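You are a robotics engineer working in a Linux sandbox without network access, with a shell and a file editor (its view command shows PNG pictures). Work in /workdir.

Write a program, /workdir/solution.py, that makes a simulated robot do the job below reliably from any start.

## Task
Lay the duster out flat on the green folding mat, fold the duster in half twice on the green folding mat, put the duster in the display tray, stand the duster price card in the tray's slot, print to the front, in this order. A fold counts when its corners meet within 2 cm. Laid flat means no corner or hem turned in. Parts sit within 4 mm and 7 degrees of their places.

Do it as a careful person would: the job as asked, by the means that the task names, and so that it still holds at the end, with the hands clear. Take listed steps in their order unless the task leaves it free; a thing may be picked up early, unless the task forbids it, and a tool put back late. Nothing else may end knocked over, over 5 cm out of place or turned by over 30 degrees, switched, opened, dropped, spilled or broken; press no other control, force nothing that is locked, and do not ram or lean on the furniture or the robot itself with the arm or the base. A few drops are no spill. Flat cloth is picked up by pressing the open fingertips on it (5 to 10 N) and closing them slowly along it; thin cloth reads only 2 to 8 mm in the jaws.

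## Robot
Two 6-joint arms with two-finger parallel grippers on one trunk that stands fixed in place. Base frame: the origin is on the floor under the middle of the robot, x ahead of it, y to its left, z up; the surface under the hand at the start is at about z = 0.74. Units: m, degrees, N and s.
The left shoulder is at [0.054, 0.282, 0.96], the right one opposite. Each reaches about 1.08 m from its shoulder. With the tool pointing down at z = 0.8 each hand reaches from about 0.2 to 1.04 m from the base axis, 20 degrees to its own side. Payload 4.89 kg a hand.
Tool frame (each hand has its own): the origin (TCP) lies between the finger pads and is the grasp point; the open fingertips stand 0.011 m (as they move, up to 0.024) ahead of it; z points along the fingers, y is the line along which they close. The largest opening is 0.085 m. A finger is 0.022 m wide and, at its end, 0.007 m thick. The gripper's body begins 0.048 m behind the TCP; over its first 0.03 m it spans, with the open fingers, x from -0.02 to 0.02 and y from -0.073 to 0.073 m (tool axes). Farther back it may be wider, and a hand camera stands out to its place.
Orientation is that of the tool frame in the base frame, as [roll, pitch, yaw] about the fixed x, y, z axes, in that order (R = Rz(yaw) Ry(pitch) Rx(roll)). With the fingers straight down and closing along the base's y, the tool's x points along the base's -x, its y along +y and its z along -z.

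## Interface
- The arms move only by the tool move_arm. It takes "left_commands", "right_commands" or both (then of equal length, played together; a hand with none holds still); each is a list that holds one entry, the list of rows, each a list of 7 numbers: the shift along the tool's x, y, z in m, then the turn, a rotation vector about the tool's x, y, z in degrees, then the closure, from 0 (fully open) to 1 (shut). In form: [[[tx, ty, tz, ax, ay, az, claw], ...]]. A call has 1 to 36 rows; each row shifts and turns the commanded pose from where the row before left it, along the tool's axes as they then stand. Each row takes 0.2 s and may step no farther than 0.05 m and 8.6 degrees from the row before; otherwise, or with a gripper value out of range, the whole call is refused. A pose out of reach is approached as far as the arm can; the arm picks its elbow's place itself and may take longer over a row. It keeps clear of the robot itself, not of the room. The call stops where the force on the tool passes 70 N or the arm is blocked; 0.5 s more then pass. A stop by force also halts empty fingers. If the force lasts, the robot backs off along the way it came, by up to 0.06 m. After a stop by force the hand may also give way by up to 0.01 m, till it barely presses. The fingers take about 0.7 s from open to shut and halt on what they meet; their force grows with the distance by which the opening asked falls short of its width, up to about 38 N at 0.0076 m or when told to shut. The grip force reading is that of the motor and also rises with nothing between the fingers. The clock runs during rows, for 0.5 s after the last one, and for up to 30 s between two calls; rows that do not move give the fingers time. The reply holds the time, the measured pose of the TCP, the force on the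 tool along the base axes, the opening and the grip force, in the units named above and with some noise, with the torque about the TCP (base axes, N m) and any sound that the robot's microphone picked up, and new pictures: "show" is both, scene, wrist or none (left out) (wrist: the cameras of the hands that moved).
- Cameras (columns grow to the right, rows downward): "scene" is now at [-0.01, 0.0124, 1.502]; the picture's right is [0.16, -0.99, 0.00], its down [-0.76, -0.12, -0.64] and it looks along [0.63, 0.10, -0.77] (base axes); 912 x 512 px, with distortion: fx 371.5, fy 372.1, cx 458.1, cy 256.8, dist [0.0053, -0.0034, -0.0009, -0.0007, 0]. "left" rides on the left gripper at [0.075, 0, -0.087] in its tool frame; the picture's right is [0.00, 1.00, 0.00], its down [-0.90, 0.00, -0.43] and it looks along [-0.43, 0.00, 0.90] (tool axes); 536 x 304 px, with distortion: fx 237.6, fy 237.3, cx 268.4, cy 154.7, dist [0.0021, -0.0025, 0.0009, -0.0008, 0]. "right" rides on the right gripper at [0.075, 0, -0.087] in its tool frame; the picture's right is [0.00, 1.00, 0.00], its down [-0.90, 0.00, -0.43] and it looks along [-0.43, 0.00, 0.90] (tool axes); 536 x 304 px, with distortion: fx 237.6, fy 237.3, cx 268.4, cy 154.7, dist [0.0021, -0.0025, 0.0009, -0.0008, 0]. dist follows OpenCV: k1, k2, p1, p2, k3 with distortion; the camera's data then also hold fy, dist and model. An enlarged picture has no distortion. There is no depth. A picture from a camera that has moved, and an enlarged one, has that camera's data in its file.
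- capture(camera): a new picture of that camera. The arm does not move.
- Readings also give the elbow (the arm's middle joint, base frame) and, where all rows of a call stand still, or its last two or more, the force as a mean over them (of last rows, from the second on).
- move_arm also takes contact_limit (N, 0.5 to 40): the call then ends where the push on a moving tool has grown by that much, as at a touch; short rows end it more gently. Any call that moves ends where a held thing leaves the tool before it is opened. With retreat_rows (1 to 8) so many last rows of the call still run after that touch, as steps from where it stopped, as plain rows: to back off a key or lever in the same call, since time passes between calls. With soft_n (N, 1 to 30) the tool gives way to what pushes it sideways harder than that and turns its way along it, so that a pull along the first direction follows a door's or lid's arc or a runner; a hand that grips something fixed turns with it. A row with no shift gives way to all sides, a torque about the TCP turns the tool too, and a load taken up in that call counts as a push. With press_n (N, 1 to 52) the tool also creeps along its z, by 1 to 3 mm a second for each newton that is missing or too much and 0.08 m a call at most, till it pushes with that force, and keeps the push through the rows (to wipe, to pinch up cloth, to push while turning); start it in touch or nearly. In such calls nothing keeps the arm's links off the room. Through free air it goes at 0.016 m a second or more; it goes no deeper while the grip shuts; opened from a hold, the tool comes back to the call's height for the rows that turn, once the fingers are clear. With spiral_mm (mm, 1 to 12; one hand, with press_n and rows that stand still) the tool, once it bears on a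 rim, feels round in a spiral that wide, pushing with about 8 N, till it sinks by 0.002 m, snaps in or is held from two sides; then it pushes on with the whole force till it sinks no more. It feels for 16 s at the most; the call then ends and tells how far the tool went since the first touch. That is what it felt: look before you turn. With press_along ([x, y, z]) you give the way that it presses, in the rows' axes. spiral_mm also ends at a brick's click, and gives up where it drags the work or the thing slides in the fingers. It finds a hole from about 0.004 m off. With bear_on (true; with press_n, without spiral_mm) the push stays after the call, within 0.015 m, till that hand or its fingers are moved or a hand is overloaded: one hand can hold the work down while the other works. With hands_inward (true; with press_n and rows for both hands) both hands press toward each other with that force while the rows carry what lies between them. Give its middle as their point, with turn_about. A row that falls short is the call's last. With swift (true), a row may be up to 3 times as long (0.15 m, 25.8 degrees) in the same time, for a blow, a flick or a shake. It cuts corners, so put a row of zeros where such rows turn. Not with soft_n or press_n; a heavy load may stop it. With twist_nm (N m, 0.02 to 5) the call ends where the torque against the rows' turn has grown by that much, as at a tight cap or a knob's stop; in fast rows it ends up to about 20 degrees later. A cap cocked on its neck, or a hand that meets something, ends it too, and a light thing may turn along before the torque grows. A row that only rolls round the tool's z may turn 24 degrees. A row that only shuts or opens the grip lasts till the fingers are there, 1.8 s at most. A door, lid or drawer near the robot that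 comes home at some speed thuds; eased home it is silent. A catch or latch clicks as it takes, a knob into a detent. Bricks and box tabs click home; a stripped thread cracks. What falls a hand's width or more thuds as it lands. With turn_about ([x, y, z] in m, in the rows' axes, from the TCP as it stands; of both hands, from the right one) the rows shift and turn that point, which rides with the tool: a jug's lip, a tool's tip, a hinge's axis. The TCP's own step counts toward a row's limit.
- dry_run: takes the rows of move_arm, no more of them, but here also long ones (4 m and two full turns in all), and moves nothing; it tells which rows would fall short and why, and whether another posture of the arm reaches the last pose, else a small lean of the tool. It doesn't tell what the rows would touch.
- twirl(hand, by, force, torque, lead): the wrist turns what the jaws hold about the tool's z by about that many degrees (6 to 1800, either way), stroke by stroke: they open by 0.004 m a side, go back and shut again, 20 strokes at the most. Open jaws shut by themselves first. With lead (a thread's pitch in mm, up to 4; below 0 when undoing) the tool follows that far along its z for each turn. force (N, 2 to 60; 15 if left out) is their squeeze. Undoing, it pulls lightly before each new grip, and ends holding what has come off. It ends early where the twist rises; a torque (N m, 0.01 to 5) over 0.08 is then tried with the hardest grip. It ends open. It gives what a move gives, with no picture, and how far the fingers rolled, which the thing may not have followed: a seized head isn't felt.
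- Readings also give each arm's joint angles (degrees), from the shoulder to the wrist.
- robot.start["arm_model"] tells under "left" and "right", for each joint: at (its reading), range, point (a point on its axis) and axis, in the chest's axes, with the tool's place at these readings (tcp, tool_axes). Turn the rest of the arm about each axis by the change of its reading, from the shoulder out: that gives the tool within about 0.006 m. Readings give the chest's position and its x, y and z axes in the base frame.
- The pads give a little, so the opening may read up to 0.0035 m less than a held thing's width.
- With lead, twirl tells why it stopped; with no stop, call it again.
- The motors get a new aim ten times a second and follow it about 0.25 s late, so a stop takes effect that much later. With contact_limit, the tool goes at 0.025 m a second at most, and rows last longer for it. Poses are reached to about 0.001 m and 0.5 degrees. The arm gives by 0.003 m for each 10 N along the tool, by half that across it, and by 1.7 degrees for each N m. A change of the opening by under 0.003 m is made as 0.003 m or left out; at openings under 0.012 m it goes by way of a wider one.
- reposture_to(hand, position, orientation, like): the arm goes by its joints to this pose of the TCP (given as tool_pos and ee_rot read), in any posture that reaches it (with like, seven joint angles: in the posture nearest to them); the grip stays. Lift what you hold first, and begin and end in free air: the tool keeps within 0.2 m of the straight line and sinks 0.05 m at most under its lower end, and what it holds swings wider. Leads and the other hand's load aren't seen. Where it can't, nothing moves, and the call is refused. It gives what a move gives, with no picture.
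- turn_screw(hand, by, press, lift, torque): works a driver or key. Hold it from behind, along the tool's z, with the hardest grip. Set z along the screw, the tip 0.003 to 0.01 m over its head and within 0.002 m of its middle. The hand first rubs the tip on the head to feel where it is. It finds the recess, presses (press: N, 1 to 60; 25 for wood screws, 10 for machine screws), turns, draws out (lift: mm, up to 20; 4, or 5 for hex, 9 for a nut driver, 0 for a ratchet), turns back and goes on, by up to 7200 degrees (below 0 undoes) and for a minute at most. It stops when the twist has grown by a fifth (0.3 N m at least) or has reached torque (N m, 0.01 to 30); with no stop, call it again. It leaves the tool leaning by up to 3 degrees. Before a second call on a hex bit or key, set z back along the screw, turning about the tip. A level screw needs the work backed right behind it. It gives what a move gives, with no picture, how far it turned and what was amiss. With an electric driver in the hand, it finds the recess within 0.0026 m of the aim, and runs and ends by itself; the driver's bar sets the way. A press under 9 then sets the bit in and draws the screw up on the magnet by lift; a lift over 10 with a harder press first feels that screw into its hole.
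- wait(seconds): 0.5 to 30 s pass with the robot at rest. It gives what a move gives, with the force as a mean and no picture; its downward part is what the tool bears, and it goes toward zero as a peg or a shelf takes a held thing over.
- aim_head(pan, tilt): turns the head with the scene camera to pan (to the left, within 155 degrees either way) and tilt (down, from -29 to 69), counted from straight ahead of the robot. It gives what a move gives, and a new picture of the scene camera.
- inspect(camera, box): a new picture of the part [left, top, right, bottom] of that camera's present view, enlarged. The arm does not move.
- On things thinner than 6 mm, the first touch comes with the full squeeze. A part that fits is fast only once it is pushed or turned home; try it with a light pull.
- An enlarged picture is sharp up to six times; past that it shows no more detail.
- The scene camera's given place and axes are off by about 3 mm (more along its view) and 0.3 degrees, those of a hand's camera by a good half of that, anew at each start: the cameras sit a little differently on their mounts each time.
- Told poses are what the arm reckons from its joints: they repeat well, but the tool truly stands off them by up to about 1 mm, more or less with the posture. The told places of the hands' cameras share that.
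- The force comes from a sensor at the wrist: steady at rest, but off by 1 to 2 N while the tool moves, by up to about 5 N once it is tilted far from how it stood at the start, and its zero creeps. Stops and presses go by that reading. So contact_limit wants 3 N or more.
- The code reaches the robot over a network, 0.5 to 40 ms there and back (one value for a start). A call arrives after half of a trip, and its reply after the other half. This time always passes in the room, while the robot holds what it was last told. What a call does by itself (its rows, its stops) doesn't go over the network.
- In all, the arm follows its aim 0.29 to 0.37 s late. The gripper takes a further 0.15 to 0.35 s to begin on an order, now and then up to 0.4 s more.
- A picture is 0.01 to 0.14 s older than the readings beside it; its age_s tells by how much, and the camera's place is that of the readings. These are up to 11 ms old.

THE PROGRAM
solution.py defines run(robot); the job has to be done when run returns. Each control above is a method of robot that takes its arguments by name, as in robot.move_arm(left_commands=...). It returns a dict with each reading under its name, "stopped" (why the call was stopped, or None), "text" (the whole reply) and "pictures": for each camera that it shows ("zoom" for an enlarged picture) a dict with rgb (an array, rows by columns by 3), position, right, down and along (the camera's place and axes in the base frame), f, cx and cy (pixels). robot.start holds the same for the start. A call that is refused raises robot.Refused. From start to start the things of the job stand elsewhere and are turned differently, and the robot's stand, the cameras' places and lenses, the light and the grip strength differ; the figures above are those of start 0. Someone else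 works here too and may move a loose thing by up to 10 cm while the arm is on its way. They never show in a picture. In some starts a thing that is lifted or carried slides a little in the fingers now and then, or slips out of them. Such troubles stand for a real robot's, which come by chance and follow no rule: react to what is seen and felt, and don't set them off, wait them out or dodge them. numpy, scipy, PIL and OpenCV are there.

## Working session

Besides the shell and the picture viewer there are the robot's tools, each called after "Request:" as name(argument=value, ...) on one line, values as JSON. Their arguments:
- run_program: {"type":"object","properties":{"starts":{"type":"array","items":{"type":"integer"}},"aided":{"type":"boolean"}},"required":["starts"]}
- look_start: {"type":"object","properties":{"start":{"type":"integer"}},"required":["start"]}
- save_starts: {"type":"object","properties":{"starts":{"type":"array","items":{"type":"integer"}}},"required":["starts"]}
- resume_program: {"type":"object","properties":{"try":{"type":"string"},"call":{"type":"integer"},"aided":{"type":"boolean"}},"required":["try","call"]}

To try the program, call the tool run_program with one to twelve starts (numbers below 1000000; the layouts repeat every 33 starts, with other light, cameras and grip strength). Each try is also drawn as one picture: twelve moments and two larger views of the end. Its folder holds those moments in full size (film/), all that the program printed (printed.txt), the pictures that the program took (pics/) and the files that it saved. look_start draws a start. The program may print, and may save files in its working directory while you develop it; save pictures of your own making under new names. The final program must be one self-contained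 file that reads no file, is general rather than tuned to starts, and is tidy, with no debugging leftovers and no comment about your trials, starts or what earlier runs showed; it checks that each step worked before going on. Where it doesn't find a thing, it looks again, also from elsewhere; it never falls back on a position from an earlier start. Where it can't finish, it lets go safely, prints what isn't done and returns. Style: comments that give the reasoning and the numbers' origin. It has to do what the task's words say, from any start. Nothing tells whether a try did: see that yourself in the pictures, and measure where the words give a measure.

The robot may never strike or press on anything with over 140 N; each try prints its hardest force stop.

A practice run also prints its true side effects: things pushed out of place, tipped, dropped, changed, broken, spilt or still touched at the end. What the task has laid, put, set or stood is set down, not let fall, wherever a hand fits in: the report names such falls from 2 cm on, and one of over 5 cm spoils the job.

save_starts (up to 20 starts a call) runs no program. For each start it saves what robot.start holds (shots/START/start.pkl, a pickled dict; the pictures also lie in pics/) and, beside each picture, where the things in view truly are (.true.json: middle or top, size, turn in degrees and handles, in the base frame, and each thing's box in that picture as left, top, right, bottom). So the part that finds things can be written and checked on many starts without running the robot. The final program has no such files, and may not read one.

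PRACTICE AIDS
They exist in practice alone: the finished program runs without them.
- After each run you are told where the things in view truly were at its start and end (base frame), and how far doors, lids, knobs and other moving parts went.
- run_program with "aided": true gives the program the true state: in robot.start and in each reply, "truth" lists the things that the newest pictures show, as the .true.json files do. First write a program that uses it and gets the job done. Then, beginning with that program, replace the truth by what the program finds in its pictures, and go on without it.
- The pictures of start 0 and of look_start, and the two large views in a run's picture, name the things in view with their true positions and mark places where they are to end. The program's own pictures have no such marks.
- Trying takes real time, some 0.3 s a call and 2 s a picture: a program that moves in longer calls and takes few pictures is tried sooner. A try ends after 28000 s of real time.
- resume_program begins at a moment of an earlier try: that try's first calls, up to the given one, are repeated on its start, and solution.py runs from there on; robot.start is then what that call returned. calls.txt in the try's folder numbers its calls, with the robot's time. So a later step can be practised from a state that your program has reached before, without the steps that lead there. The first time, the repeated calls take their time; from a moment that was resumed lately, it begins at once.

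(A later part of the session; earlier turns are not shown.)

```bash
cd /workdir; wc -l src/*.py; cat build.sh; cat src/a1.py
```

```text
  264 src/a1.py
  133 src/a2.py
   88 src/a2b.py
  172 src/a3.py
  324 src/a4.py
  150 src/a5.py
  163 src/a6.py
  132 src/a7.py
   90 src/a8.py
 1516 total
cd /workdir; cat src/a*.py "$@" > solution.py; python3 -m py_compile solution.py
import itertools
import re
from collections import namedtuple

import cv2
import numpy as np
from scipy import ndimage, optimize
from scipy.spatial.transform import Rotation

HANDS = ('left', 'right')
SIDE = {'left': -1, 'right': 1}
OTHER = {'left': 'right', 'right': 'left'}
X, Y, UP = np.eye(3)
ZERO = np.zeros(3)
JAW = 0.085          # largest opening
MAT_TOP = 0.742      # the given table height and the 2 mm mat
MAT = np.array([0.40, 0.39])


class Setback(Exception):
    """A step did not work, or cannot be done as things lie."""


class Spoilt(Setback):
    """The folds may be out of line where that does not show; they have to be made anew."""


class Changed(Setback):
    """Things are not where they were seen; nothing has been touched."""


# ---------------------------------------------------------------- geometry

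def point(x, y, z=0.):
    return np.array([x, y, z], float)


def norm(v):
    return float(np.linalg.norm(v))


def unit(v):
    return np.asarray(v, float) / max(norm(v), 1e-9)


def level(v):
    return point(v[0], v[1])


def toward(degrees):
    return point(np.cos(np.radians(degrees)), np.sin(np.radians(degrees)))


def across(v):
    """The level direction a quarter turn to the left of v."""
    return np.cross(UP, v)


def bearing(v):
    return float(np.degrees(np.arctan2(v[1], v[0])))


def wrap(degrees):
    return (degrees + 180) % 360 - 180


# A place of a hand: the TCP, the bearing that its camera looks along (the fingers close across it),
# and the lean, a level vector in degrees that points the way the fingertips lean.
Pose = namedtuple('Pose', 'at heading lean', defaults=(ZERO,))
CAMERA = point(0.075, 0, -0.087)     # in the tool frame, as given


def axes(pose):
    swing = Rotation.from_rotvec(np.radians(np.cross(pose.lean, UP)))
    return (swing * Rotation.from_euler('z', pose.heading, degrees=True)).as_matrix() @ np.diag([-1., 1., -1.])


def shifted(pose, by):
    return pose._replace(at=pose.at + by)


def tip_length(opening):
    """How far the fingertips stand ahead of the TCP: they swing forward as they close."""
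    return float(np.interp(opening, [0, 0.03, 0.04, 0.06, JAW], [0.024, 0.0235, 0.0225, 0.019, 0.011]))


def to_tips(tool, opening):
    """From the TCP to the spot under the middle of the fingertips, at the height of their lowest edge."""
    edge = 0.011 * abs(tool[2, 0]) + (0.007 + opening / 2) * abs(tool[2, 1])
    return tip_length(opening) * tool[:, 2] - edge * UP


def on_tips(spot, heading, lean=ZERO, opening=0.):
    return Pose(spot - to_tips(axes(Pose(spot, heading, lean)), opening), heading, lean)


def hand_balls(pose, opening):
    """The hand as balls (middles, radii): fingers, links, knuckles, body, camera and wrist."""
    half = opening / 2
    balls = [(0, side * y, z, r) for side in (-1, 1) for y, z, r in
             ((half + 0.002, 0.008, 0.013), (half + 0.012, -0.022, 0.018), (0.043 + half / 4, -0.063, 0.022))]
    balls = np.array(balls + [(0, 0, -0.1, 0.042), (0, 0, -0.16, 0.042), (*CAMERA, 0.03), (0, 0, -0.24, 0.06)])
    return pose.at + balls[:, :3] @ axes(pose).T, balls[:, 3]


# ---------------------------------------------------------------- moving

class Arms:
    """Readings and moves in a work frame, which is set on the mat once that is found."""

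    def __init__(self, robot):
        self.robot = robot
        self.now = robot.start
        self.origin, self.frame = MAT_TOP * UP, np.eye(3)
        self.closure = {h: float(np.clip(1 - self.width(h) / JAW, 0, 1)) for h in HANDS}

    def local(self, place):
        return (np.asarray(place, float) - self.origin) @ self.frame

    def base(self, hand):
        return self.local(np.add(self.robot.start['chest position'], self.robot.start['arm_model'][hand]['point'][0]))

    def ahead(self):
        return bearing(X @ self.frame)

    def at(self, hand):
        return self.local(self.now[hand + '_tool_pos'])

    def tool(self, hand):
        return self.frame.T @ Rotation.from_euler('xyz', self.now[hand + '_ee_rot'], degrees=True).as_matrix()

    def force(self, hand):
        return np.array(self.now[hand + '_contact_force'], float) @ self.frame

    def width(self, hand):
        return self.now[hand + '_grip_width']

    def holds(self, hand):
        """Empty jaws read 0; a single layer of cloth or the card reads 1.3 mm or more."""
        return self.closure[hand] == 1 and self.width(hand) > 0.0007

    def tips(self, hand):
        return self.at(hand) + to_tips(self.tool(hand), self.width(hand))

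    def pose(self, hand):
        tool = self.tool(hand)
        lean = unit(level(tool[:, 2])) * np.degrees(np.arccos(np.clip(-tool[2, 2], -1, 1)))
        upright = Rotation.from_rotvec(np.radians(np.cross(lean, UP))).inv().apply(tool[:, 0])
        return Pose(self.at(hand), bearing(-upright), lean)

    # The link lengths below are read off robot.start['arm_model'].

    def plane(self, hand, pose):
        """The wrist's middle, and the bearing of the plane that the long links swing in, 0.134 m beside it."""
        wrist = pose.at - 0.242 * axes(pose)[:, 2] - self.base(hand)
        return wrist, bearing(wrist) - SIDE[hand] * np.degrees(np.arcsin(0.134 / max(norm(wrist[:2]), 0.2)))

    def reaches(self, hand, pose):
        """The two long links span 0.817 m; 2 cm are kept in hand, as a straight elbow follows badly."""
        wrist, plane = self.plane(hand, pose)
        normal = toward(plane + 90)
        span = wrist + 0.1 * unit(np.cross(normal, axes(pose)[:, 2]))
        return norm(span - (span @ normal) * normal) < 0.797

    def twist(self, hand, pose):
        """About the reading of the last joint, which stops at 175 degrees either way."""
        return wrap(pose.heading - self.plane(hand, pose)[1])

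    def reach(self, hand, spot, heading, lean=ZERO, opening=0., square=False, most=60):
        """The fingertips on spot, leaning away from the shoulder no more than it takes to get there.

        With square the lean stays across the closing line, so that both fingers stand equally low."""
        out = unit(level(spot - self.base(hand)))
        if square:
            out = toward(heading) * np.sign(out @ toward(heading))
        for extra in np.arange(0, 90, 1.5):
            pose = on_tips(spot, heading, lean + extra * out, opening)
            if norm(pose.lean) > most:
                break
            if self.reaches(hand, pose):
                return pose
        raise Setback(f'a place is out of the {hand} hand\'s reach')

    def rows(self, ways, step, swing=8):
        """Rows that lead the hands through their lists of poses in step, and the row that ends each leg."""
        now = {h: self.pose(h) for h in ways}
        rows, ends = {h: [] for h in ways}, []
        for leg in zip(*ways.values()):
            goal = dict(zip(ways, leg))
            turn = {h: wrap(goal[h].heading - now[h].heading) for h in ways}
            for h in ways:      # the long way round where the short one would run into the joint's stop
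                turn[h] += 360 * round((self.twist(h, goal[h]) - self.twist(h, now[h]) - turn[h]) / 360)
            count = 1 + int(max(max(norm(goal[h].at - now[h].at) / step,
                                    np.hypot(turn[h], norm(goal[h].lean - now[h].lean)) / swing) for h in ways))
            for h in ways:
                a, b = now[h], goal[h]
                track = [axes(Pose(None, a.heading + turn[h] * k, a.lean + (b.lean - a.lean) * k))
                         for k in np.linspace(0, 1, count + 1)]
                rows[h] += [[*(p.T @ (b.at - a.at) / count), *Rotation.from_matrix(p.T @ q).as_rotvec(degrees=True)]
                            for p, q in zip(track, track[1:])]
            now = goal
            ends.append(len(rows[h]))
        return rows, ends

    def send(self, rows, **options):
        commands = {h + '_commands': [[[float(x) for x in row] for row in rows[h]]] for h in rows}
        self.now = self.robot.move_arm(**commands, **options)
        for h in rows:
            self.closure[h] = rows[h][-1][6]
        for k in self.now:  #D
            if 'reach' in k: print('  REACH', k[:5], self.now[k])  #D
        return self.now['stopped']

    def meet(self, ways):
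        """Whether the arms would get in each other's way."""
        rows, _ = self.rows(ways, 0.2, 40)
        commands = {h + '_commands': [[[*map(float, row), float(self.closure[h])] for row in rows[h][:36]]] for h in rows}
        return 'other arm' in self.robot.dry_run(**commands)['text']

    def move(self, ways, step=0.045, opening=None, rest=0, **options):
        """Takes each hand through its poses, with one opening or one for each; tells whether all got to the last."""
        rows, ends = self.rows(ways, step)
        held = [h for h in ways if self.holds(h)] if opening is None else []
        counts = np.diff([0] + ends[:-1] + [ends[-1] + rest])
        for h in ways:
            closure = self.closure[h] if opening is None else 1 - np.asarray(opening) / JAW
            closures = np.repeat(np.broadcast_to(closure, len(ends)), counts)
            rows[h] = [row + [closure] for row, closure in zip(rows[h] + [[0.] * 6] * rest, closures)]
        for first in range(0, ends[-1] + rest, 36):
            stopped = self.send({h: rows[h][first:first + 36] for h in ways}, **options)
            if stopped:
                print('  MOVE', stopped[:90], [self.width(h) for h in HANDS])  #D
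                # A pleat that is drawn thin counts as lost, though the jaws still hold the rest.
                row = re.search(r'row (\d+).*left the tool', stopped)
                if row and held and all(map(self.holds, held)):
                    done = min(np.searchsorted(ends, first + int(row[1])), len(ends) - 1)
                    return self.move({h: way[done:] for h, way in ways.items()}, step, opening, rest, **options)
                return False
        miss = max(norm(self.at(h) - ways[h][-1].at) for h in ways)  #D
        if miss > 0.006: print('  MISS', round(miss, 3), list(ways))  #D
        return all(norm(self.at(h) - ways[h][-1].at) < 0.012 for h in ways)

    def grip(self, hands, openings, **options):
        """Runs the jaws through these openings. The hair of a shift keeps each row at 0.2 s."""
        return self.send({h: [[0.0004 * (-1) ** k, 0, 0, 0, 0, 0, 1 - opening / JAW]
                              for k, opening in enumerate(openings)] for h in hands}, **options)

    def aside(self, hand, by):
        """The present pose, shifted, and leaning more if it must."""
        return self.reach(hand, self.tips(hand) + by, *self.pose(hand)[1:], self.width(hand), most=70)

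    def rise(self, hands, by, **options):
        return self.move({h: [self.aside(h, by * UP)] for h in hands}, **options)

    def gaze(self, hand, target, distance, heading, lean=ZERO):
        """The pose whose camera has target at this distance, in the part of its picture that the fingers leave free."""
        out = unit(level(target - self.base(hand)))
        sight = unit([-0.29, 0, 1])      # in the tool frame: midway between the picture's top and the fingertips
        for extra in np.arange(0, 45, 2.):
            pose = Pose(target, heading, lean + extra * out)
            pose = shifted(pose, -axes(pose) @ (CAMERA + distance * sight))
            if self.reaches(hand, pose):
                break
        return pose
```

```bash
cd /workdir; cat src/a2.py src/a2b.py
```

```text
# ---------------------------------------------------------------- seeing

class View:
    """A picture, with its camera placed in the work frame."""

    def __init__(self, picture, arms):
        self.rgb = np.asarray(picture['rgb'], np.float32)
        self.eye = arms.local(picture['position'])
        self.axes = np.array([picture[k] for k in ('right', 'down', 'along')]) @ arms.frame
        self.focal = np.array([picture['f'], picture.get('fy', picture['f'])])
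        self.middle = np.array([picture['cx'], picture['cy']])
        self.dist = np.array(picture.get('dist', np.zeros(5)), float)

    def pixels(self, places):
        d = (np.asarray(places) - self.eye) @ self.axes.T
        x, y = np.moveaxis(np.clip(d[..., :2] / np.maximum(d[..., 2:], 1e-3), -2, 2), -1, 0)
        k1, k2, p1, p2, k3 = self.dist
        r2 = x * x + y * y
        radial = 1 + r2 * (k1 + r2 * (k2 + r2 * k3))
        bent = [x * radial + 2 * p1 * x * y + p2 * (r2 + 2 * x * x), y * radial + p1 * (r2 + 2 * y * y) + 2 * p2 * x * y]
        return np.stack(bent, -1) * self.focal + self.middle

    def colours(self, places):
        """The colours seen at a grid of places; black outside the picture."""
        at = self.pixels(places).astype(np.float32)
        return cv2.remap(self.rgb, at[..., 0], at[..., 1], cv2.INTER_LINEAR)

    def moved(self, places, origin, normal):
        """Where the lines of sight to places meet the plane through origin."""
        rays = places - self.eye
        return self.eye + rays * ((origin - self.eye) @ normal) / (rays @ normal)[..., None]


class Patch:
    """Views from one place drawn to scale on a plane: columns run along first, rows along second."""

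    def __init__(self, views, middle, half, pitch=0.001, first=X, second=Y):
        count = np.round(np.broadcast_to(half, 2) / pitch).astype(int)
        self.pitch, self.steps = pitch, np.array([first, second]) * pitch
        self.corner = middle - count @ self.steps
        cells = np.stack(np.meshgrid(*(np.arange(2 * n + 1) for n in count)), -1)
        self.places = self.place(cells)
        self.view = views[0]
        self.rgb = np.max([view.colours(self.places) for view in views], 0)
        self.r, self.g, self.b = np.moveaxis(cv2.GaussianBlur(self.rgb, (0, 0), 0.8), -1, 0)

    def place(self, cells):
        return self.corner + np.asarray(cells) @ self.steps

    def sample(self, image, places):
        cells = (np.asarray(places) - self.corner) @ np.linalg.pinv(self.steps)
        return ndimage.map_coordinates(image.astype(np.float32), [cells[..., 1], cells[..., 0]], order=1)

    # Colours are told by the channels' ratios, which shade and exposure leave alone.

    def green(self):
        return (self.g > 1.35 * self.r + 2) & (self.g > 1.08 * self.b)

    def red(self):
        return (self.r > 1.45 * self.g + 6) & (self.r > 1.45 * self.b + 6) & (self.g < 1.6 * self.b + 6)

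    def yellowish(self):
        """Duster, card and wood. A blurred edge is taken where the colour has fallen to about half."""
        yellow = np.minimum(self.r, self.g) - self.b
        near = ndimage.maximum_filter(yellow, int(0.009 / self.pitch))
        return (yellow > 0.42 * near) & (yellow > 0.25 * self.g + 4)

    def hue(self):
        """0 for red, 1 for pure yellow: wood is at 0.6, the duster at 0.8, the card at 1."""
        return (self.g - self.b) / np.maximum(self.r - self.b, 1)

    def pale(self):
        """Tells the wood, which scores up to 0.51 here, from the duster's fuller yellow, which scores 0.6 or more."""
        return self.hue() - 0.5 * self.b / np.maximum(self.g, 1) < 0.56

    def piece(self, mask, least, colour=None, join=0.):
        """The mask's largest piece that is mostly of this colour, with like ones within join of it; None under the least area."""
        closed = cv2.morphologyEx(mask.astype(np.uint8), cv2.MORPH_CLOSE, np.ones((5, 5), np.uint8))
        count, labels, stats, middles = cv2.connectedComponentsWithStats(closed)
        areas = stats[:, 4] * self.pitch ** 2
        like = [k for k in range(1, count) if areas[k] > least / 8 and (colour is None or colour[labels == k].mean() > 0.5)]
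        main = max(like, key=areas.__getitem__, default=0)
        like = [k for k in like if norm(middles[k] - middles[main]) * self.pitch <= join]
        return ndimage.binary_fill_holes(np.isin(labels, like)) if areas[like].sum() > least else None

    def stripes(self):
        """How much redder than the cloth round it each place is: the duster's check reads 0.1 to 0.3."""
        hue = np.where(self.yellowish() | (self.r > self.b + 30), self.hue(), 1).clip(0, 1)
        size = np.ones((int(0.007 / self.pitch) | 1,) * 2, np.uint8)
        return cv2.morphologyEx(hue.astype(np.float32), cv2.MORPH_BLACKHAT, size)

    def outline(self, mask):
        """The places along the rim of the mask's largest piece."""
        rims = cv2.findContours(mask.astype(np.uint8), cv2.RETR_EXTERNAL, cv2.CHAIN_APPROX_NONE)[0]
        return self.place(max(rims, key=cv2.contourArea)[:, 0]) if rims else np.zeros((0, 3))

    def fit(self, mask, model, starts):
        """The parameters with which the points of model cast the mask's convex outline, and the mean miss.

        The two outlines are compared by how far they reach in each of 48 directions."""
        first, second = self.steps / self.pitch
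        fan = np.array([np.cos(a) * first + np.sin(a) * second for a in np.arange(48) * np.pi / 24]).T
        seen = (self.places[mask] @ fan).max(0)

        def miss(values):
            return (self.view.moved(model(*values), self.corner, np.cross(first, second)) @ fan).max(0) - seen
        best = min((optimize.least_squares(miss, start, loss='cauchy', f_scale=2 * self.pitch, x_scale='jac')
                    for start in starts), key=lambda result: result.cost)
        return best.x, float(np.abs(best.fun).mean())


def bounding_box(places):
    """Middle, sides and bearing (within 45 degrees) of the smallest rectangle round these places."""
    middle, sides, turn = cv2.minAreaRect(places[:, :2].astype(np.float32))
    quarters = round(turn / 90)
    return point(*middle), np.roll(sides, quarters), turn - 90 * quarters


def find_mat(view, near, half):
    """The mat's middle, the bearing of a side, and whether that is known to be the red tray's side; or None."""
    patch = Patch([view], near, half, 0.003)
    rim = patch.outline(ndimage.binary_opening(patch.green(), iterations=2))
    if len(rim) < 100:
        return None
    middle, sides, turn = bounding_box(rim)
    if np.abs(sides - MAT.mean()).max() > 0.025:
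        return None
    beside = np.linalg.norm(patch.places - middle, axis=-1) < 0.5
    tray = patch.places[ndimage.binary_opening(patch.red() & beside, iterations=4)]
    sided = len(tray) * patch.pitch ** 2 > 0.01
    return middle, turn + (90 * round((bearing(tray.mean(0) - middle) - turn) / 90) if sided else 0), sided


# Sizes of the things, with heights counted from the mat's top. The table is 2 mm lower.
TABLE, RIM, SLOT_TOP, STAND_TOP = -0.002, 0.027, 0.048, 0.022
SLOT_BACK, SLOT_LENGTH, SLOT_DEPTH = 0.116, 0.101, 0.018
CARD_LENGTH, CARD_HEIGHT, CARD_TOP = 0.098, 0.072, 0.076
Thing = namedtuple('Thing', 'at turn')


def box(xs, ys, zs):
    return np.array([(x, y, z) for x in xs for y in ys for z in zs], float)


def placed(shape, thing):
    along = toward(thing.turn)
    return thing.at + shape @ np.array([along, across(along), UP])


TRAY = np.vstack([box((-0.11, 0.11), (-0.1, 0.1), (TABLE, RIM)), box((-0.1, 0.1), (-0.11, 0.11), (TABLE, RIM)),
                  box((-0.107, 0.107), (-0.107, 0.107), (TABLE, RIM)),
                  box((-0.055, 0.055), (0.11, 0.122), (TABLE, SLOT_TOP))])
STAND = box((-0.06, 0.06), (-0.025, 0.025), (TABLE, STAND_TOP))
STANDING_CARD = box((-CARD_LENGTH / 2, CARD_LENGTH / 2), (0,), (STAND_TOP, CARD_TOP))


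def locate(patch, shapes, turns, within):
    """The upright thing whose outline best fits one of these pairs of a mask and a shape, or None."""
    fits = [patch.fit(mask, lambda x, y, turn: placed(shape, Thing(point(x, y), turn)),
                      [(*patch.places[mask].mean(0)[:2], turn) for turn in turns]) for mask, shape in shapes if mask is not None]
    (x, y, turn), miss = min(fits, key=lambda fit: fit[1], default=(ZERO, np.inf))
    P['miss'] = [round(f[1] * 1000, 1) for f in fits]  #D
    return Thing(point(x, y), turn) if miss < within else None


def find_tray(views, near):
    """The tray's middle and turn; its slot is at the back, a quarter turn to the left of that."""
    patch = Patch(views, near + RIM * UP, 0.3, 0.002)
    return locate(patch, [(patch.piece(ndimage.binary_opening(patch.red()), 0.004), TRAY)], (0, 90, 180, 270), 0.005)


def tray_stays(view, tray):
    """Whether the red in a view that shows only part of the tray still lies within its known outline."""
    patch = Patch([view], tray.at + RIM * UP, 0.25, 0.002)
    outline = view.moved(placed(TRAY, tray), patch.corner, UP)
    fan = np.array([toward(a) for a in range(0, 360, 15)]).T
    red = patch.places[ndimage.binary_opening(patch.red(), iterations=2)]
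    astray = ((red @ fan - (outline @ fan).max(0)).max(1) > 0.012).sum() * patch.pitch ** 2
    print('  tray red', len(red) * patch.pitch ** 2, astray)  #D
    return astray < 5e-4


def find_stand(views, near):
    patch = Patch(views, near + STAND_TOP * UP, 0.3, 0.0015)
    yellow = np.minimum(patch.r, patch.g) - patch.b
    wood = ndimage.binary_opening((yellow > 0.25 * patch.g + 2) & (abs(patch.hue() - 0.65) < 0.22), iterations=2)
    wood = patch.piece(wood, 0.001, patch.pale(), join=0.08)      # the card may cut it in two
    if wood is None:
        return None
    with_card = patch.piece(wood | (yellow > 0.4 * patch.g + 4) & (patch.hue() > 0.92), 0.001)
    stand = locate(patch, [(wood, STAND), (with_card, np.vstack([STAND, STANDING_CARD]))], (-60, 0, 60), 0.007)
    return stand and Thing(stand.at, wrap(2 * stand.turn) / 2)


def card_mask(patch):
    """The card is yellow all round its print."""
    return patch.piece(patch.yellowish() & (patch.hue() > 0.9), 5e-4)


def printed(patch, mask):
    """Whether the card shows its print: the price labels are white, while its back is plain yellow."""
    return (patch.b[mask] > 0.6 * np.median(patch.g[mask])).mean() > 0.08


def find_slot(view, tray):
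    """The two ends of as much of the tray's slot as is in view: a thin dark line with red on both sides."""
    along = toward(tray.turn)
    patch = Patch([view], placed(point(0, SLOT_BACK, SLOT_TOP), tray), (0.066, 0.014), 0.0003, along, across(along))
    redness, red, places = patch.r - patch.g, patch.red(), patch.places[7:-7]      # the banks are 7 rows off
    banks = np.minimum(redness[:-14], redness[14:])
    contrast = np.where(red[:-14] & red[14:], 1 - redness[7:-7] / np.maximum(banks, 1), 0)
    dark = ndimage.binary_opening(contrast > max(0.45 * np.percentile(contrast.max(0), 70), 0.1), np.ones((1, 9)))
    row = np.argmax(ndimage.uniform_filter1d(dark.sum(1), 5))
    dark[np.abs(np.arange(len(dark)) - row) > 8] = False
    if dark.any(0).sum() * patch.pitch < 0.04:
        return None
    middle, way, _ = line_through(places.swapaxes(0, 1)[dark.T])
    run = (places[dark] - middle) @ way
    return middle + np.outer((run.min(), run.max()), way)
```

```bash
cd /workdir; cat src/a3.py
```

```text
DUSTER = 0.317       # its side
CHECK = 0.059        # the pitch of its five red lines each way
MARGIN = 0.04        # from the outer lines to the hems
CLOTH = 0.002        # the height of one layer
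# Corners and hems are counted round from the front left; hem k runs from corner k to the next.
CORNERS = np.array([(-1, -1, 0), (1, -1, 0), (1, 1, 0), (-1, 1, 0)]) * DUSTER / 2
FRONT, RIGHT, BACK, LEFT = range(4)
Corner = namedtuple('Corner', 'at inward merit')


def line_through(places):
    """A point of the best line, its direction from the first place to the last, and the scatter about it."""
    middle = places.mean(0)
    _, spread, directions = np.linalg.svd(places - middle, full_matrices=False)
    return middle, directions[0] * np.sign(directions[0] @ (places[-1] - places[0])), spread[1] / len(places) ** 0.5


class Duster:
    """The duster as one patch shows it."""

    def __init__(self, patch, mask):
        self.patch, self.mask = patch, mask
        self.stripes = patch.stripes() * ndimage.binary_erosion(mask, iterations=2)
        self.cells = patch.places[mask]
        self.middle, self.area = self.cells.mean(0), mask.sum() * patch.pitch ** 2
        rim = ndimage.gaussian_filter1d(patch.outline(mask), 1.5, axis=0, mode='wrap')
        way = np.r_[0, np.cumsum(np.linalg.norm(np.diff(rim, axis=0), axis=1))]
        self.rim = np.stack([np.interp(np.arange(0, way[-1], 0.002), way, c) for c in rim.T], 1)     # every 2 mm
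        self.square = self.check()
        self.ends, self.bows = self.quadrangle()

    def inward(self, place, radius=0.04):
        near = np.linalg.norm(self.cells - place, axis=1) < radius
        return unit(level(self.cells[near].mean(0) - place))

    def corner(self, k):
        """A true corner is square, has straight hems, and a red line meets each hem some 0.04 m from it."""
        tip = self.rim[k]
        hems = [line_through(self.rim.take(k + side * np.arange(3, 21), axis=0, mode='wrap')) for side in (-1, 1)]
        a, b = hems[0][1], hems[1][1]
        angle = np.degrees(np.arccos(np.clip(a @ b, -1, 1)))
        blunt = max(abs(across(d) @ (tip - p)) for p, d, _ in hems)
        shape = np.exp(-((angle - 92) / 35) ** 2 - ((hems[0][2] + hems[1][2]) / 0.003) ** 2 - (blunt / 0.007) ** 2)
        reach, run = np.linspace(0.031, 0.043, 13)[:, None, None], np.linspace(0.005, 0.04, 18)[:, None]
        check = min(self.patch.sample(self.stripes, tip + reach * p + run * q).mean(1).max() for p, q in ((a, b), (b, a)))
        return Corner(tip, self.inward(tip), shape * (0.4 + 0.6 * min(check / 0.08, 1)))

    def corners(self):
        """Every place where the outline juts out, with its merit (0 to 1) as a corner of the cloth."""
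        jut = np.linalg.norm(self.rim - (np.roll(self.rim, 10, 0) + np.roll(self.rim, -10, 0)) / 2, axis=1)
        outside = self.patch.sample(ndimage.uniform_filter(self.mask.astype(float), int(0.03 / self.patch.pitch)), self.rim) < 0.46
        peaks = (jut == ndimage.maximum_filter1d(jut, 17, mode='wrap')) & (jut > 0.004) & outside
        return [self.corner(k) for k in np.flatnonzero(peaks)]

    def handles(self, lane, tried):
        """Pairs of places for the left hand and the right; first those that are most likely the ends of one hem.

        The line between them will be turned to the bearing lane. It may start from as far as 25 degrees beyond
        straight back, or the arms would cross. At first a pair that needs little turning is preferred; later
        any will do, except the one just tried."""
        def worth(pair):
            a, b = pair
            span, line = norm(b.at - a.at), unit(b.at - a.at)
            one_sided = abs(np.sign((self.cells - a.at) @ across(line)).mean())
            worth = (a.merit + b.merit + 0.4 * one_sided + 8 * min(span, 0.3) - 30 * max(span - DUSTER - 0.02, 0)
                     - 30 * max(0.16 - span, 0))
            if not tried:
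                return worth - 1.5 * (1 - line @ toward(lane))
            # Drawn out, the duster shows a hem as a straight stretch of its outline.
            straight = np.mean([np.linalg.norm(self.rim - place, axis=1).min() < 0.015 for place in np.linspace(a.at, b.at, 20)])
            again = all(any(norm(level(c.at - place)) < 0.06 for place in tried) for c in pair)
            return worth - 0.4 * (1 - line @ toward(lane)) + straight - 2 * again
        pairs = [(a, b) for a, b in itertools.permutations(self.corners(), 2)
                 if abs(wrap(bearing(b.at - a.at) - 35 - lane * 110 / 180)) < 80]
        return sorted(pairs, key=worth, reverse=True)

    def check(self):
        """Where the duster would lie if it were flat, going by the turn and the phase of its check."""
        weights = (self.stripes[self.mask] - 0.04).clip(0)
        cells, weights = self.cells[weights > 0], weights[weights > 0]

        def wave(turn):
            return weights @ np.exp(2j * np.pi * (cells @ toward(turn)) / CHECK)
        turn = max(np.arange(-45., 45), key=lambda turn: abs(wave(turn)) + abs(wave(turn + 90)))
        middle = ZERO
        for along in (turn, turn + 90):
            seen = self.rim @ toward(along)
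            line = np.angle(wave(along)) * CHECK / (2 * np.pi)
            middle = middle + toward(along) * (line + CHECK * round(((seen.min() + seen.max()) / 2 - line) / CHECK))
        return Thing(middle, turn)

    def quadrangle(self):
        """The outline's farthest places along the check's diagonals, in the order of CORNERS, and how far each side bows."""
        picks = [np.argmax(self.rim @ toward(self.square.turn + bearing(corner))) for corner in CORNERS]
        ends, bows = self.rim[picks], []
        for a, b in zip(picks, np.roll(picks, -1)):
            arcs = [np.arange(p, p + (q - p) % len(self.rim) + 1) for p, q in ((a, b), (b, a))]
            side = self.rim.take(min(arcs, key=len), axis=0, mode='wrap')
            bows.append(np.abs((side - self.rim[a]) @ across(unit(self.rim[b] - self.rim[a]))).max())
        return ends * [1, 1, 0], np.array(bows)

    def folds(self):
        """0, 1 or 2 if the duster lies neatly flat, folded once from side to side, or folded twice; else None.

        The least that turns in at a corner or hem is some 0.02 m; layers 0.02 m out of line widen a fold by 0.01 m."""
        sides = np.linalg.norm(np.roll(self.ends, -1, 0) - self.ends, axis=1)
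        miss = np.linalg.norm(placed(CORNERS, self.square) - self.ends, axis=1).max()
        if sides.min() > 0.3 and sides.max() < DUSTER + 0.015 and miss < 0.012 and self.bows.max() < 0.011:
            return 0
        # Folded, the cloth fills the box round it; only the ends of a fold may be rounded.
        flat = placed(self.rim - self.square.at, Thing(ZERO, -self.square.turn))[:, :2]
        low, high = np.percentile(flat, (8, 92), axis=0)
        over = high - low - DUSTER / 2
        fill = self.area / np.prod(high - low)
        if abs(over[0] + 0.002) < 0.012 and abs(over[1] - DUSTER / 2) < 0.012 and fill > 0.93 and self.bows[LEFT] < 0.012:
            return 1
        return 2 if abs(over - 0.007).max() < 0.021 and fill > 0.88 and sides.min() > 0.135 and self.bows.max() < 0.022 else None

    def gap(self):
        """How far the corners of a twice folded duster are seen apart, at its back left.

        The top layer's hems lie MARGIN from its outer red lines, and one that is turned aside makes the outline bow.
        With even halves the open side is 0.155 m long; what the upper half has more, the lower one lacks."""
        right = toward(self.square.turn)
        back = across(right)
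        near = self.rim[np.linalg.norm(self.rim - self.ends[3], axis=1) < 0.06]
        corner = right * np.percentile(near @ right, 5) + back * np.percentile(near @ back, 95)
        offsets = np.linspace(0.025, 0.075, 51)
        short = np.hypot(self.red_line(corner - 0.02 * back, -0.05 * back, offsets) - MARGIN,
                         self.red_line(corner + 0.07 * right, -0.05 * right, offsets) - MARGIN)
        long = norm(self.ends[3] - self.ends[0]) - 0.155
        return max(short, 1.6 * long, self.bows[[BACK, LEFT]].max())

    def red_line(self, near, along, offsets):
        """Which of these offsets, to the left of the stretch from near along a way, has the most red on it."""
        run = np.linspace(0, 1, 25)[:, None] * along
        return max(offsets, key=lambda offset: self.patch.sample(self.stripes, near + offset * across(unit(along)) + run).mean())

    def crossing(self, side, share=0.5):
        """Where a red line meets this side of the outline, at about that share of its length; and the way inward."""
        inward = toward(self.square.turn + 90 * (side + 1))
        near = self.ends[side] + share * (self.ends[(side + 1) % 4] - self.ends[side])
        near = near + across(inward) * self.red_line(near + 0.01 * inward, 0.05 * inward, np.linspace(-0.02, 0.02, 41))
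        return self.edge(near, inward), inward

    def edge(self, near, inward):
        """Where the line through near, along inward, meets the outline."""
        rim = self.rim[np.linalg.norm(self.rim - near, axis=1) < 0.035] - near
        if not len(rim):
            raise Setback('the duster has no straight edge where one should be')
        return near + inward * (rim[np.argsort(np.abs(rim @ across(inward)))[:8]] @ inward).mean()

    def offset(self, view, place):
        """How far outline and check round place lie, in a close view, from where they were seen; None if gone."""
        close = Patch([view], point(*place[:2], CLOTH), 0.05)
        cloth = ndimage.binary_closing(np.pad(close.yellowish(), 3, 'edge'), iterations=2)[3:-3, 3:-3]
        now = np.dstack([cloth, 2 * close.stripes() * cloth]).astype(np.float32)
        then = np.dstack([self.patch.sample(image, close.places) for image in (self.mask, 2 * self.stripes)])
        now, then = (cv2.GaussianBlur(image, (0, 0), 1.5) for image in (now, then))
        play = 16       # mm
        misfit = cv2.matchTemplate(now, then[play:-play, play:-play], cv2.TM_SQDIFF) / (101 - 2 * play) ** 2
        shifts = np.moveaxis(np.mgrid[-play:play + 1, -play:play + 1], 0, -1)[..., ::-1]
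        best = np.unravel_index(np.argmin(misfit + 1e-5 * (shifts ** 2).sum(-1)), misfit.shape)
        print('  offset', shifts[best], round(float(misfit[best]), 3))  #D
        return shifts[best] @ close.steps if misfit[best] < 0.1 else None


def find_duster(patch):
    mask = patch.piece(patch.yellowish(), 0.004, ~patch.pale() & (patch.hue() < 0.93))
    return None if mask is None else Duster(patch, mask)
```

```bash
cd /workdir; cat src/a4.py
```

```text
# ---------------------------------------------------------------- looking round, and the hands' basic moves

Grasp = namedtuple('Grasp', 'spot heading lean swing', defaults=(ZERO, 0.))


class Hands(Arms):
    def __init__(self, robot):
        super().__init__(robot)
        self.tray = self.stand = None
        self.span, self.grips, self.dodge = 0., {}, ()
        self.doubted = ZERO + 9      # where the duster lay when a close view last failed to match
        self.mount = {}      # each hand's camera in its tool frame
        for h in HANDS:
            view = View(robot.start['pictures'][h], self)
            view.eye, view.axes = (view.eye - self.at(h)) @ self.tool(h), view.axes @ self.tool(h)
            self.mount[h] = view

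    def zoom(self, hand, places):
        """An enlarged view of these places from the hand's camera."""
        camera = self.mount[hand]
        at = camera.pixels((np.asarray(places) - self.at(hand)) @ self.tool(hand))
        size = np.array(camera.rgb.shape[1::-1])
        low = np.clip(at.min(0), 0, size - 20)
        high = np.clip(at.max(0), low + 20, size)
        picture = self.robot.inspect(camera=hand, box=[int(x) for x in (*low, *high)])['pictures']['zoom']
        keep(self, picture)  #D
        return View(picture, self)

    def shown(self, hand):
        keep(self, self.now['pictures'][hand])  #D
        return View(self.now['pictures'][hand], self)

    def set_frame(self, middle, turn):
        self.origin = self.origin + self.frame @ middle
        self.frame = self.frame @ Rotation.from_euler('z', turn, degrees=True).as_matrix()

    def find_work(self):
        """Sets the work frame on the mat: x toward the tray, y away from the table's front."""
        picture = self.robot.start['pictures']['scene']
        for pan in (0, -35, 35, -70, 70, None):
            middle, turn, sided = find_mat(View(picture, self), point(0.65, 0), (0.6, 1.0)) or (ZERO, 0, False)
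            if sided:
                break
            if pan is None:
                raise Setback('green mat and tray are nowhere to be seen')
            # The hands may be in the way, so they are drawn back before the head looks round.
            self.move({h: [Pose(point(0.35, -SIDE[h] * 0.5, 0.35), -SIDE[h] * 30)] for h in HANDS})
            picture = self.robot.aim_head(pan=pan, tilt=45)['pictures']['scene']
        self.set_frame(middle, turn)
        self.near, self.far = sorted(HANDS, key=lambda h: norm(self.base(h)))
        # From the table's end the left hand reaches only the mat's front and its tray side. Then the hands
        # change places, the right one reaching over the left, and the work keeps to that corner of the mat.
        self.flank = norm(level(self.base('left') - point(-0.14, 0.135))) > 1.1
        self.west, self.east = HANDS[::-1] if self.flank else HANDS      # away from the tray, and toward it
        self.lane = 180 * self.flank                                     # the bearing from the left hand to the right one
        self.home = point(0.025, -0.025) * self.flank                    # where the flat duster's middle goes
        self.back = 0.07 if self.flank else 0.135                        # how far back both hands get
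        self.look_out(show='wrist')
        mat = find_mat(self.shown(self.near), ZERO, 0.5)
        print('mat', mat)  #D
        if mat and norm(mat[0]) < 0.03:
            self.set_frame(*mat[:2])
        self.seek()

    def facing(self, hand, place):
        """The side of the mat that the hand looks along when it looks away from its shoulder."""
        return 90 * round(bearing(place - self.base(hand)) / 90)

    def look_out(self, **options):
        """One hand goes high over the mat and the other over the tray's side of it, leaning clear of the first."""
        mat, side = point(0, 0.01), point(0.32, 0.03)
        lean = ZERO if self.far == 'right' else 25 * Y
        self.move({self.near: [self.gaze(self.near, mat, 0.58, self.facing(self.near, mat))],
                   self.far: [self.gaze(self.far, side, 0.55, self.facing(self.far, side), lean)]},
                  opening=JAW, rest=1, **options)

    def look_beside(self, hand):
        """Notes where tray and card stand are now."""
        view = self.zoom(hand, box((0.08, 0.52), (-0.25, 0.38), (0,)))
        self.tray = find_tray([view], point(0.33, 0)) or self.tray
        self.stand = find_stand([view], point(0.33, 0.1)) or self.stand
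        return view

    def seek(self):
        """Finds tray and card stand. From aside the card can hide its stand, so the right hand also looks from above."""
        self.look_out()
        view = self.look_beside(self.far)
        for place in (point(0.3, 0.15), point(0.25, 0.3), point(0.4, 0)):
            if self.tray and self.stand:
                break
            self.approach({'right': [self.gaze('right', place, 0.42, 180)]}, rest=1)
            view = self.look_beside('right')
        return view

    def survey(self):
        """Looks at everything, and gives the duster."""
        self.look_out()
        self.look_beside(self.far)
        # Two halves, one after the other along the picture's short side, give about 1 mm a pixel.
        along = toward(self.facing(self.near, ZERO))
        views = [self.zoom(self.near, placed(box(part, (-0.25, 0.25), (0,)), Thing(ZERO, bearing(along))))
                 for part in ((-0.24, 0.04), (0.03, 0.33))]
        duster = find_duster(Patch(views, point(0, 0.03, CLOTH), 0.32))
        seen(self, duster, views)  #D
        if duster and duster.middle[0] < 0.19:
            return duster
        # Else it is on the tray's side, or farther off: then it is found in the cameras' whole pictures first.
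        for hand in (self.far, self.near):
            whole = View(self.robot.capture(camera=hand)['pictures'][hand], self)
            rough = find_duster(Patch([whole], point(0.1, 0.05, 4 * CLOTH), (0.55, 0.4), 0.002))
            if rough:
                views = [self.zoom(hand, np.vstack([rough.rim - 0.04, rough.rim + 0.04]) * [1, 1, 0])]
                duster = find_duster(Patch(views, rough.middle, 0.25)) or rough
                seen(self, duster, views, 'tray')  #D
                return duster
        raise Setback('the duster is nowhere to be seen')

    def clearance(self, pose, opening):
        """The hand's distance from tray, card and stand, and from the goods beyond the mat's other side."""
        middles, radii = hand_balls(pose, opening)
        blocks = [(Thing(point(-0.46, 0), 0), point(0.2, 0.6, 0.11))]
        if self.tray:
            slot = Thing(placed(SLOT_BACK * Y, self.tray), self.tray.turn)
            blocks += [(Thing(placed(0.108 * toward(a), self.tray), self.tray.turn + a), point(0.003, 0.11, RIM))
                       for a in (0, 90, 180, 270)] + [(slot, point(0.055, 0.006, SLOT_TOP))]
        if self.stand:
            blocks += [(self.stand, point(0.06, 0.025, STAND_TOP)), (self.stand, point(0.05, 0.003, CARD_TOP))]
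        gaps = []
        for thing, half in blocks:
            along = toward(thing.turn)
            outside = np.abs((middles - thing.at) @ np.array([along, across(along), UP]).T) - half
            gaps.append((np.linalg.norm(outside.clip(0), axis=1) - radii).min())
        return min(gaps)

    def stance(self, hand, grasp, opening, play=0, splay=ZERO):
        """The pose for a grasp: either way round, turned by up to play and tilted as reach and neighbours ask.

        Of splay, a further lean, only the part counts that leaves both fingers equally low."""
        options = []
        for turn in np.arange(-play, play + 1, 15):
            for heading in (grasp.heading + turn, grasp.heading + turn + 180):
                wanted = grasp.lean + toward(heading) * (splay @ toward(heading))
                for tilt in (0, 10, -10, 20, -20, 30, -30):
                    try:
                        pose = self.reach(hand, grasp.spot, heading, wanted + tilt * toward(heading), opening,
                                          square=opening > 0, most=max(45, norm(grasp.lean) + 8))
                    except Setback:
                        continue
                    twist, gap = self.twist(hand, pose), self.clearance(pose, opening)
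                    wound = max(abs(twist), abs(twist + grasp.swing - turn))
                    if wound < 155 and gap > -0.002:
                        cost = (norm(pose.lean - grasp.lean - splay) + 0.6 * abs(turn) + 3000 * max(0.008 - gap, 0)
                                + 0.3 * max(wound - 115, 0) + 0.02 * abs(twist - self.twist(hand, self.pose(hand))))
                        options.append((cost, len(options), pose))
        if not options:
            raise Setback(f'the {hand} hand cannot get at the duster there')
        return min(options)[2]

    def park(self, hand):
        """Draws the hand back toward its shoulder; the left one also turns off to its own side."""
        out = bearing(-self.base(hand)) + 40 * (hand == 'left')
        self.move({hand: [self.aside(hand, max(0.3 - self.tips(hand)[2], 0) * UP + 0.1 * unit(level(self.base(hand)))),
                          Pose(level(self.base(hand)) + 0.4 * toward(out) + 0.35 * UP, out)]})

    def approach(self, ways, then=None, **options):
        """Moves the hands. An idle one draws back first if it is in the way of that, or of the poses to come then."""
        for h in HANDS:
            if h not in ways and not self.holds(h) and self.meet({h: way + ([then[h]] if then else []) for h, way in ways.items()}):
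                print('  park', h)  #D
                self.park(h)
        return self.move(ways, **options)

    def above(self, hand, spot, pose, opening):
        return self.reach(hand, spot - 0.1 * axes(pose)[:, 2] + 0.01 * UP, *pose[1:], opening, most=70)

    def close_in(self, duster, spots, poses, opening):
        """Hovers over the spots and looks: gives how far off the close views show them."""
        self.approach({h: [self.above(h, spots[h], pose, opening)] for h, pose in poses.items()}, poses,
                      opening=opening, rest=1, show='wrist')
        offsets = {h: duster.offset(self.shown(h), spots[h]) for h in poses}
        # A high heap looks different from near by; so the second time in one place the survey is believed.
        if any(offset is None for offset in offsets.values()) and norm(duster.middle - self.doubted) > 0.006:
            self.doubted = duster.middle
            raise Changed('the duster no longer lies where it was seen')
        return {h: ZERO if offset is None else offset for h, offset in offsets.items()}

    def touch_down(self, poses, opening):
        """The last rows are short, as the arm cuts corners and the cloth may lie higher than thought."""
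        if not self.move({h: [shifted(p, z * UP) for z in (0.03, 0.01, 0)] for h, p in poses.items()}, opening=opening):
            raise Setback('a hand did not get down to the duster')

    def squeeze(self, hands, opening, force):
        """Presses the open fingertips on, shuts them in 2 s and lifts a little; gives the hands that hold nothing."""
        stopped = self.grip(hands, [opening] * 5 + list(np.linspace(opening, 0, 11)[1:]) + [0] * 3, press_n=force)
        for _ in range(2):      # a pleat that gives way between the pads ends the call early
            if stopped or max(self.width(h) for h in hands) > 0.012:
                stopped = self.grip(hands, [0] * 6, press_n=force)
        self.rise(hands, 0.012)
        print(' squeeze', [self.width(h) for h in hands])  #D
        return [h for h in hands if self.width(h) < 0.0011]

    def stances(self, grasps, opening, play=0):
        """Poses for the grasps. Where the arms would meet, the hands lean apart."""
        middle = np.mean([grasp.spot for grasp in grasps.values()], 0)
        for splay in (0, 15, 30):
            poses = {h: self.stance(h, grasp, opening, play, splay * unit(middle - grasp.spot)) for h, grasp in grasps.items()}
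            if len(poses) == 1 or not self.meet({h: [self.above(h, grasps[h].spot, p, opening), p] for h, p in poses.items()}):
                return poses
        raise Setback('the arms would be in each other\'s way')

    def can(self, grasps, opening, play=0):
        try:
            return bool(self.stances(grasps, opening, play))
        except Setback:
            return False

    def pinch(self, duster, grasps, opening, force, play=0):
        """Pinches the duster up at each grasp. After a miss the hand tries wider and farther in."""
        poses = self.stances(grasps, opening, play)
        print(' stance', *[(h, round(p.heading), p.lean[:2].round()) for h, p in poses.items()])  #D
        offsets = self.close_in(duster, {h: grasp.spot for h, grasp in grasps.items()}, poses, opening)
        poses = {h: shifted(poses[h], offsets[h]) for h in poses}
        for _ in range(3):
            self.touch_down(poses, opening)
            empty = self.squeeze(list(poses), opening, force)
            if not empty:
                return
            poses = {h: shifted(poses[h], 0.01 * toward(grasps[h].heading) + 0.004 * UP) for h in empty}
            opening = min(opening + 0.01, 0.075)
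        raise Setback('the duster could not be pinched up')

    def line(self):
        """The middle of the line from the left hand's fingertips to the right one's, and its bearing (-90 to 270)."""
        left, right = (self.tips(h) for h in HANDS)
        return (left + right) / 2, 90 + wrap(bearing(right - left) - 90)

    def lift(self, height, span=None, **options):
        """Notes how the hands hold the duster, relative to that line, and lifts it."""
        (x, y, _), turn = self.line()
        self.span = span or norm(level(self.tips('right') - self.tips('left')))
        self.grips, self.dodge = {h: self.pose(h).heading - turn for h in HANDS}, ()
        self.carry([(x, y, height, turn)], **options)

    def holding(self, hand, station, splay, lean, dodge):
        """The hand's pose with that line at a station (x, y, z, bearing); splay leans the fingers toward each other."""
        *middle, turn = station
        along = SIDE[hand] * toward(turn)
        lean = lean - (splay + dodge[hand == 'right']) * along
        if hand == 'left' and dodge[2]:
            lean = lean + max(dodge[2] - lean @ Y, 0) * Y
        return self.reach(hand, middle + along * self.span / 2, self.grips[hand] + turn, lean, most=75)

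    def carry(self, stations, splay=0, lean=ZERO, step=0.03, **options):
        """Takes the line through stations. The fingers lean as asked, or less where tray or card are in the way."""
        def poses(station, dodge):
            options = [[self.holding(h, station, splay, share * lean, dodge) for h in HANDS] for share in np.linspace(1, 0, 6)]
            return max(options, key=lambda pair: min(0.006, *(self.clearance(pose, 0.03) for pose in pair)))
        # Ways to keep the arms apart: more splay for the left hand and the right, and how far the left one
        # leans back to duck under the right arm. What has served in this hold is tried first.
        dodges = [(0, 0, 0), (12, 12, 0), (24, 24, 0)]
        if self.flank:
            dodges[1:1] = [(0, 0, 45), (0, 0, 60)] if stations[-1][3] > 45 else [(14, -14, 0), (24, -14, 0)]
        for dodge in [self.dodge] * any(self.dodge) + dodges:
            ways = dict(zip(HANDS, zip(*(poses(station, dodge) for station in stations))))
            if not self.meet(ways):
                break
        else:
            raise Setback('the arms would be in each other\'s way')
        self.dodge = dodge
        if any(dodge): print('  dodge', dodge)  #D
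        arrived = self.move(ways, step, **options)
        self.keep_duster()
        if not arrived:
            raise Setback('the hands could not follow their way')

    def keep_duster(self):
        if not all(map(self.holds, HANDS)):
            raise Setback('the duster slipped from the fingers')

    def tauten(self, tension, most):
        """Moves the hands apart till the cloth between them pulls with tension, or they are most apart."""
        line = unit(level(self.tips('right') - self.tips('left')))

        def pull(more):
            self.move({h: [shifted(self.pose(h), SIDE[h] * line * more / 2)] for h in HANDS}, rest=2)
            self.keep_duster()
            trace.append(f"{(self.tips('right') - self.tips('left')) @ line:.3f}:{(self.force('left') - self.force('right')) @ line / 2:.1f}")  #D
            return (self.force('left') - self.force('right')) @ line / 2
        # The readings' zero creeps, so it is taken anew where giving slack no longer lowers them.
        zero = (self.force('left') - self.force('right')) @ line / 2
        for _ in range(4):
            if zero < 0.8:
                break
            before, zero = zero, pull(-0.008)
            if before - zero < 0.5:
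                break
        felt = 0.
        for _ in range(16):
            self.span = (self.tips('right') - self.tips('left')) @ line
            if abs(felt - tension) < 0.8 or (felt < tension and self.span > most):
                break
            more = 0.01 if felt < 0.4 else 0.004 if felt < tension else -min(0.001 * (1 + felt - tension), 0.01)
            felt = pull(more) - zero
        print(' taut', round(zero, 1), *trace); trace.clear()  #D

    def let_go(self, hands, opening):
        self.grip(hands, [opening] * 3)
        self.move({h: [self.aside(h, by * UP - 0.03 * self.tool(h)[:, 2]) for by in (0, 0.06)] for h in hands})

    def stroke(self, poses, ways, force, opening=0., pace=0.03):
        """Presses the fingertips on the cloth and draws them along ways, at pace m a second."""
        self.touch_down(poses, opening)
        count = min(int(max(norm(way) for way in ways.values()) / (0.2 * pace)) + 2, 29)
        rows = {}
        for h, way in ways.items():
            shift = way @ self.tool(h)
            # Rows that all but stand still give the pressure time to build, and the arm time to arrive.
            rows[h] = [[*step, 0, 0, 0, 1 - opening / JAW] for step in
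                       [unit(shift) * 0.0002] * 5 + [shift / count] * count + [unit(shift) * 0.0002] * 2]
        self.send(rows, press_n=force)
        print('  pressed', [round(self.tips(h)[2] * 1000, 1) for h in ways], [self.force(h)[2].round(1) for h in ways])  #D
        self.rise(poses, 0.05)
```

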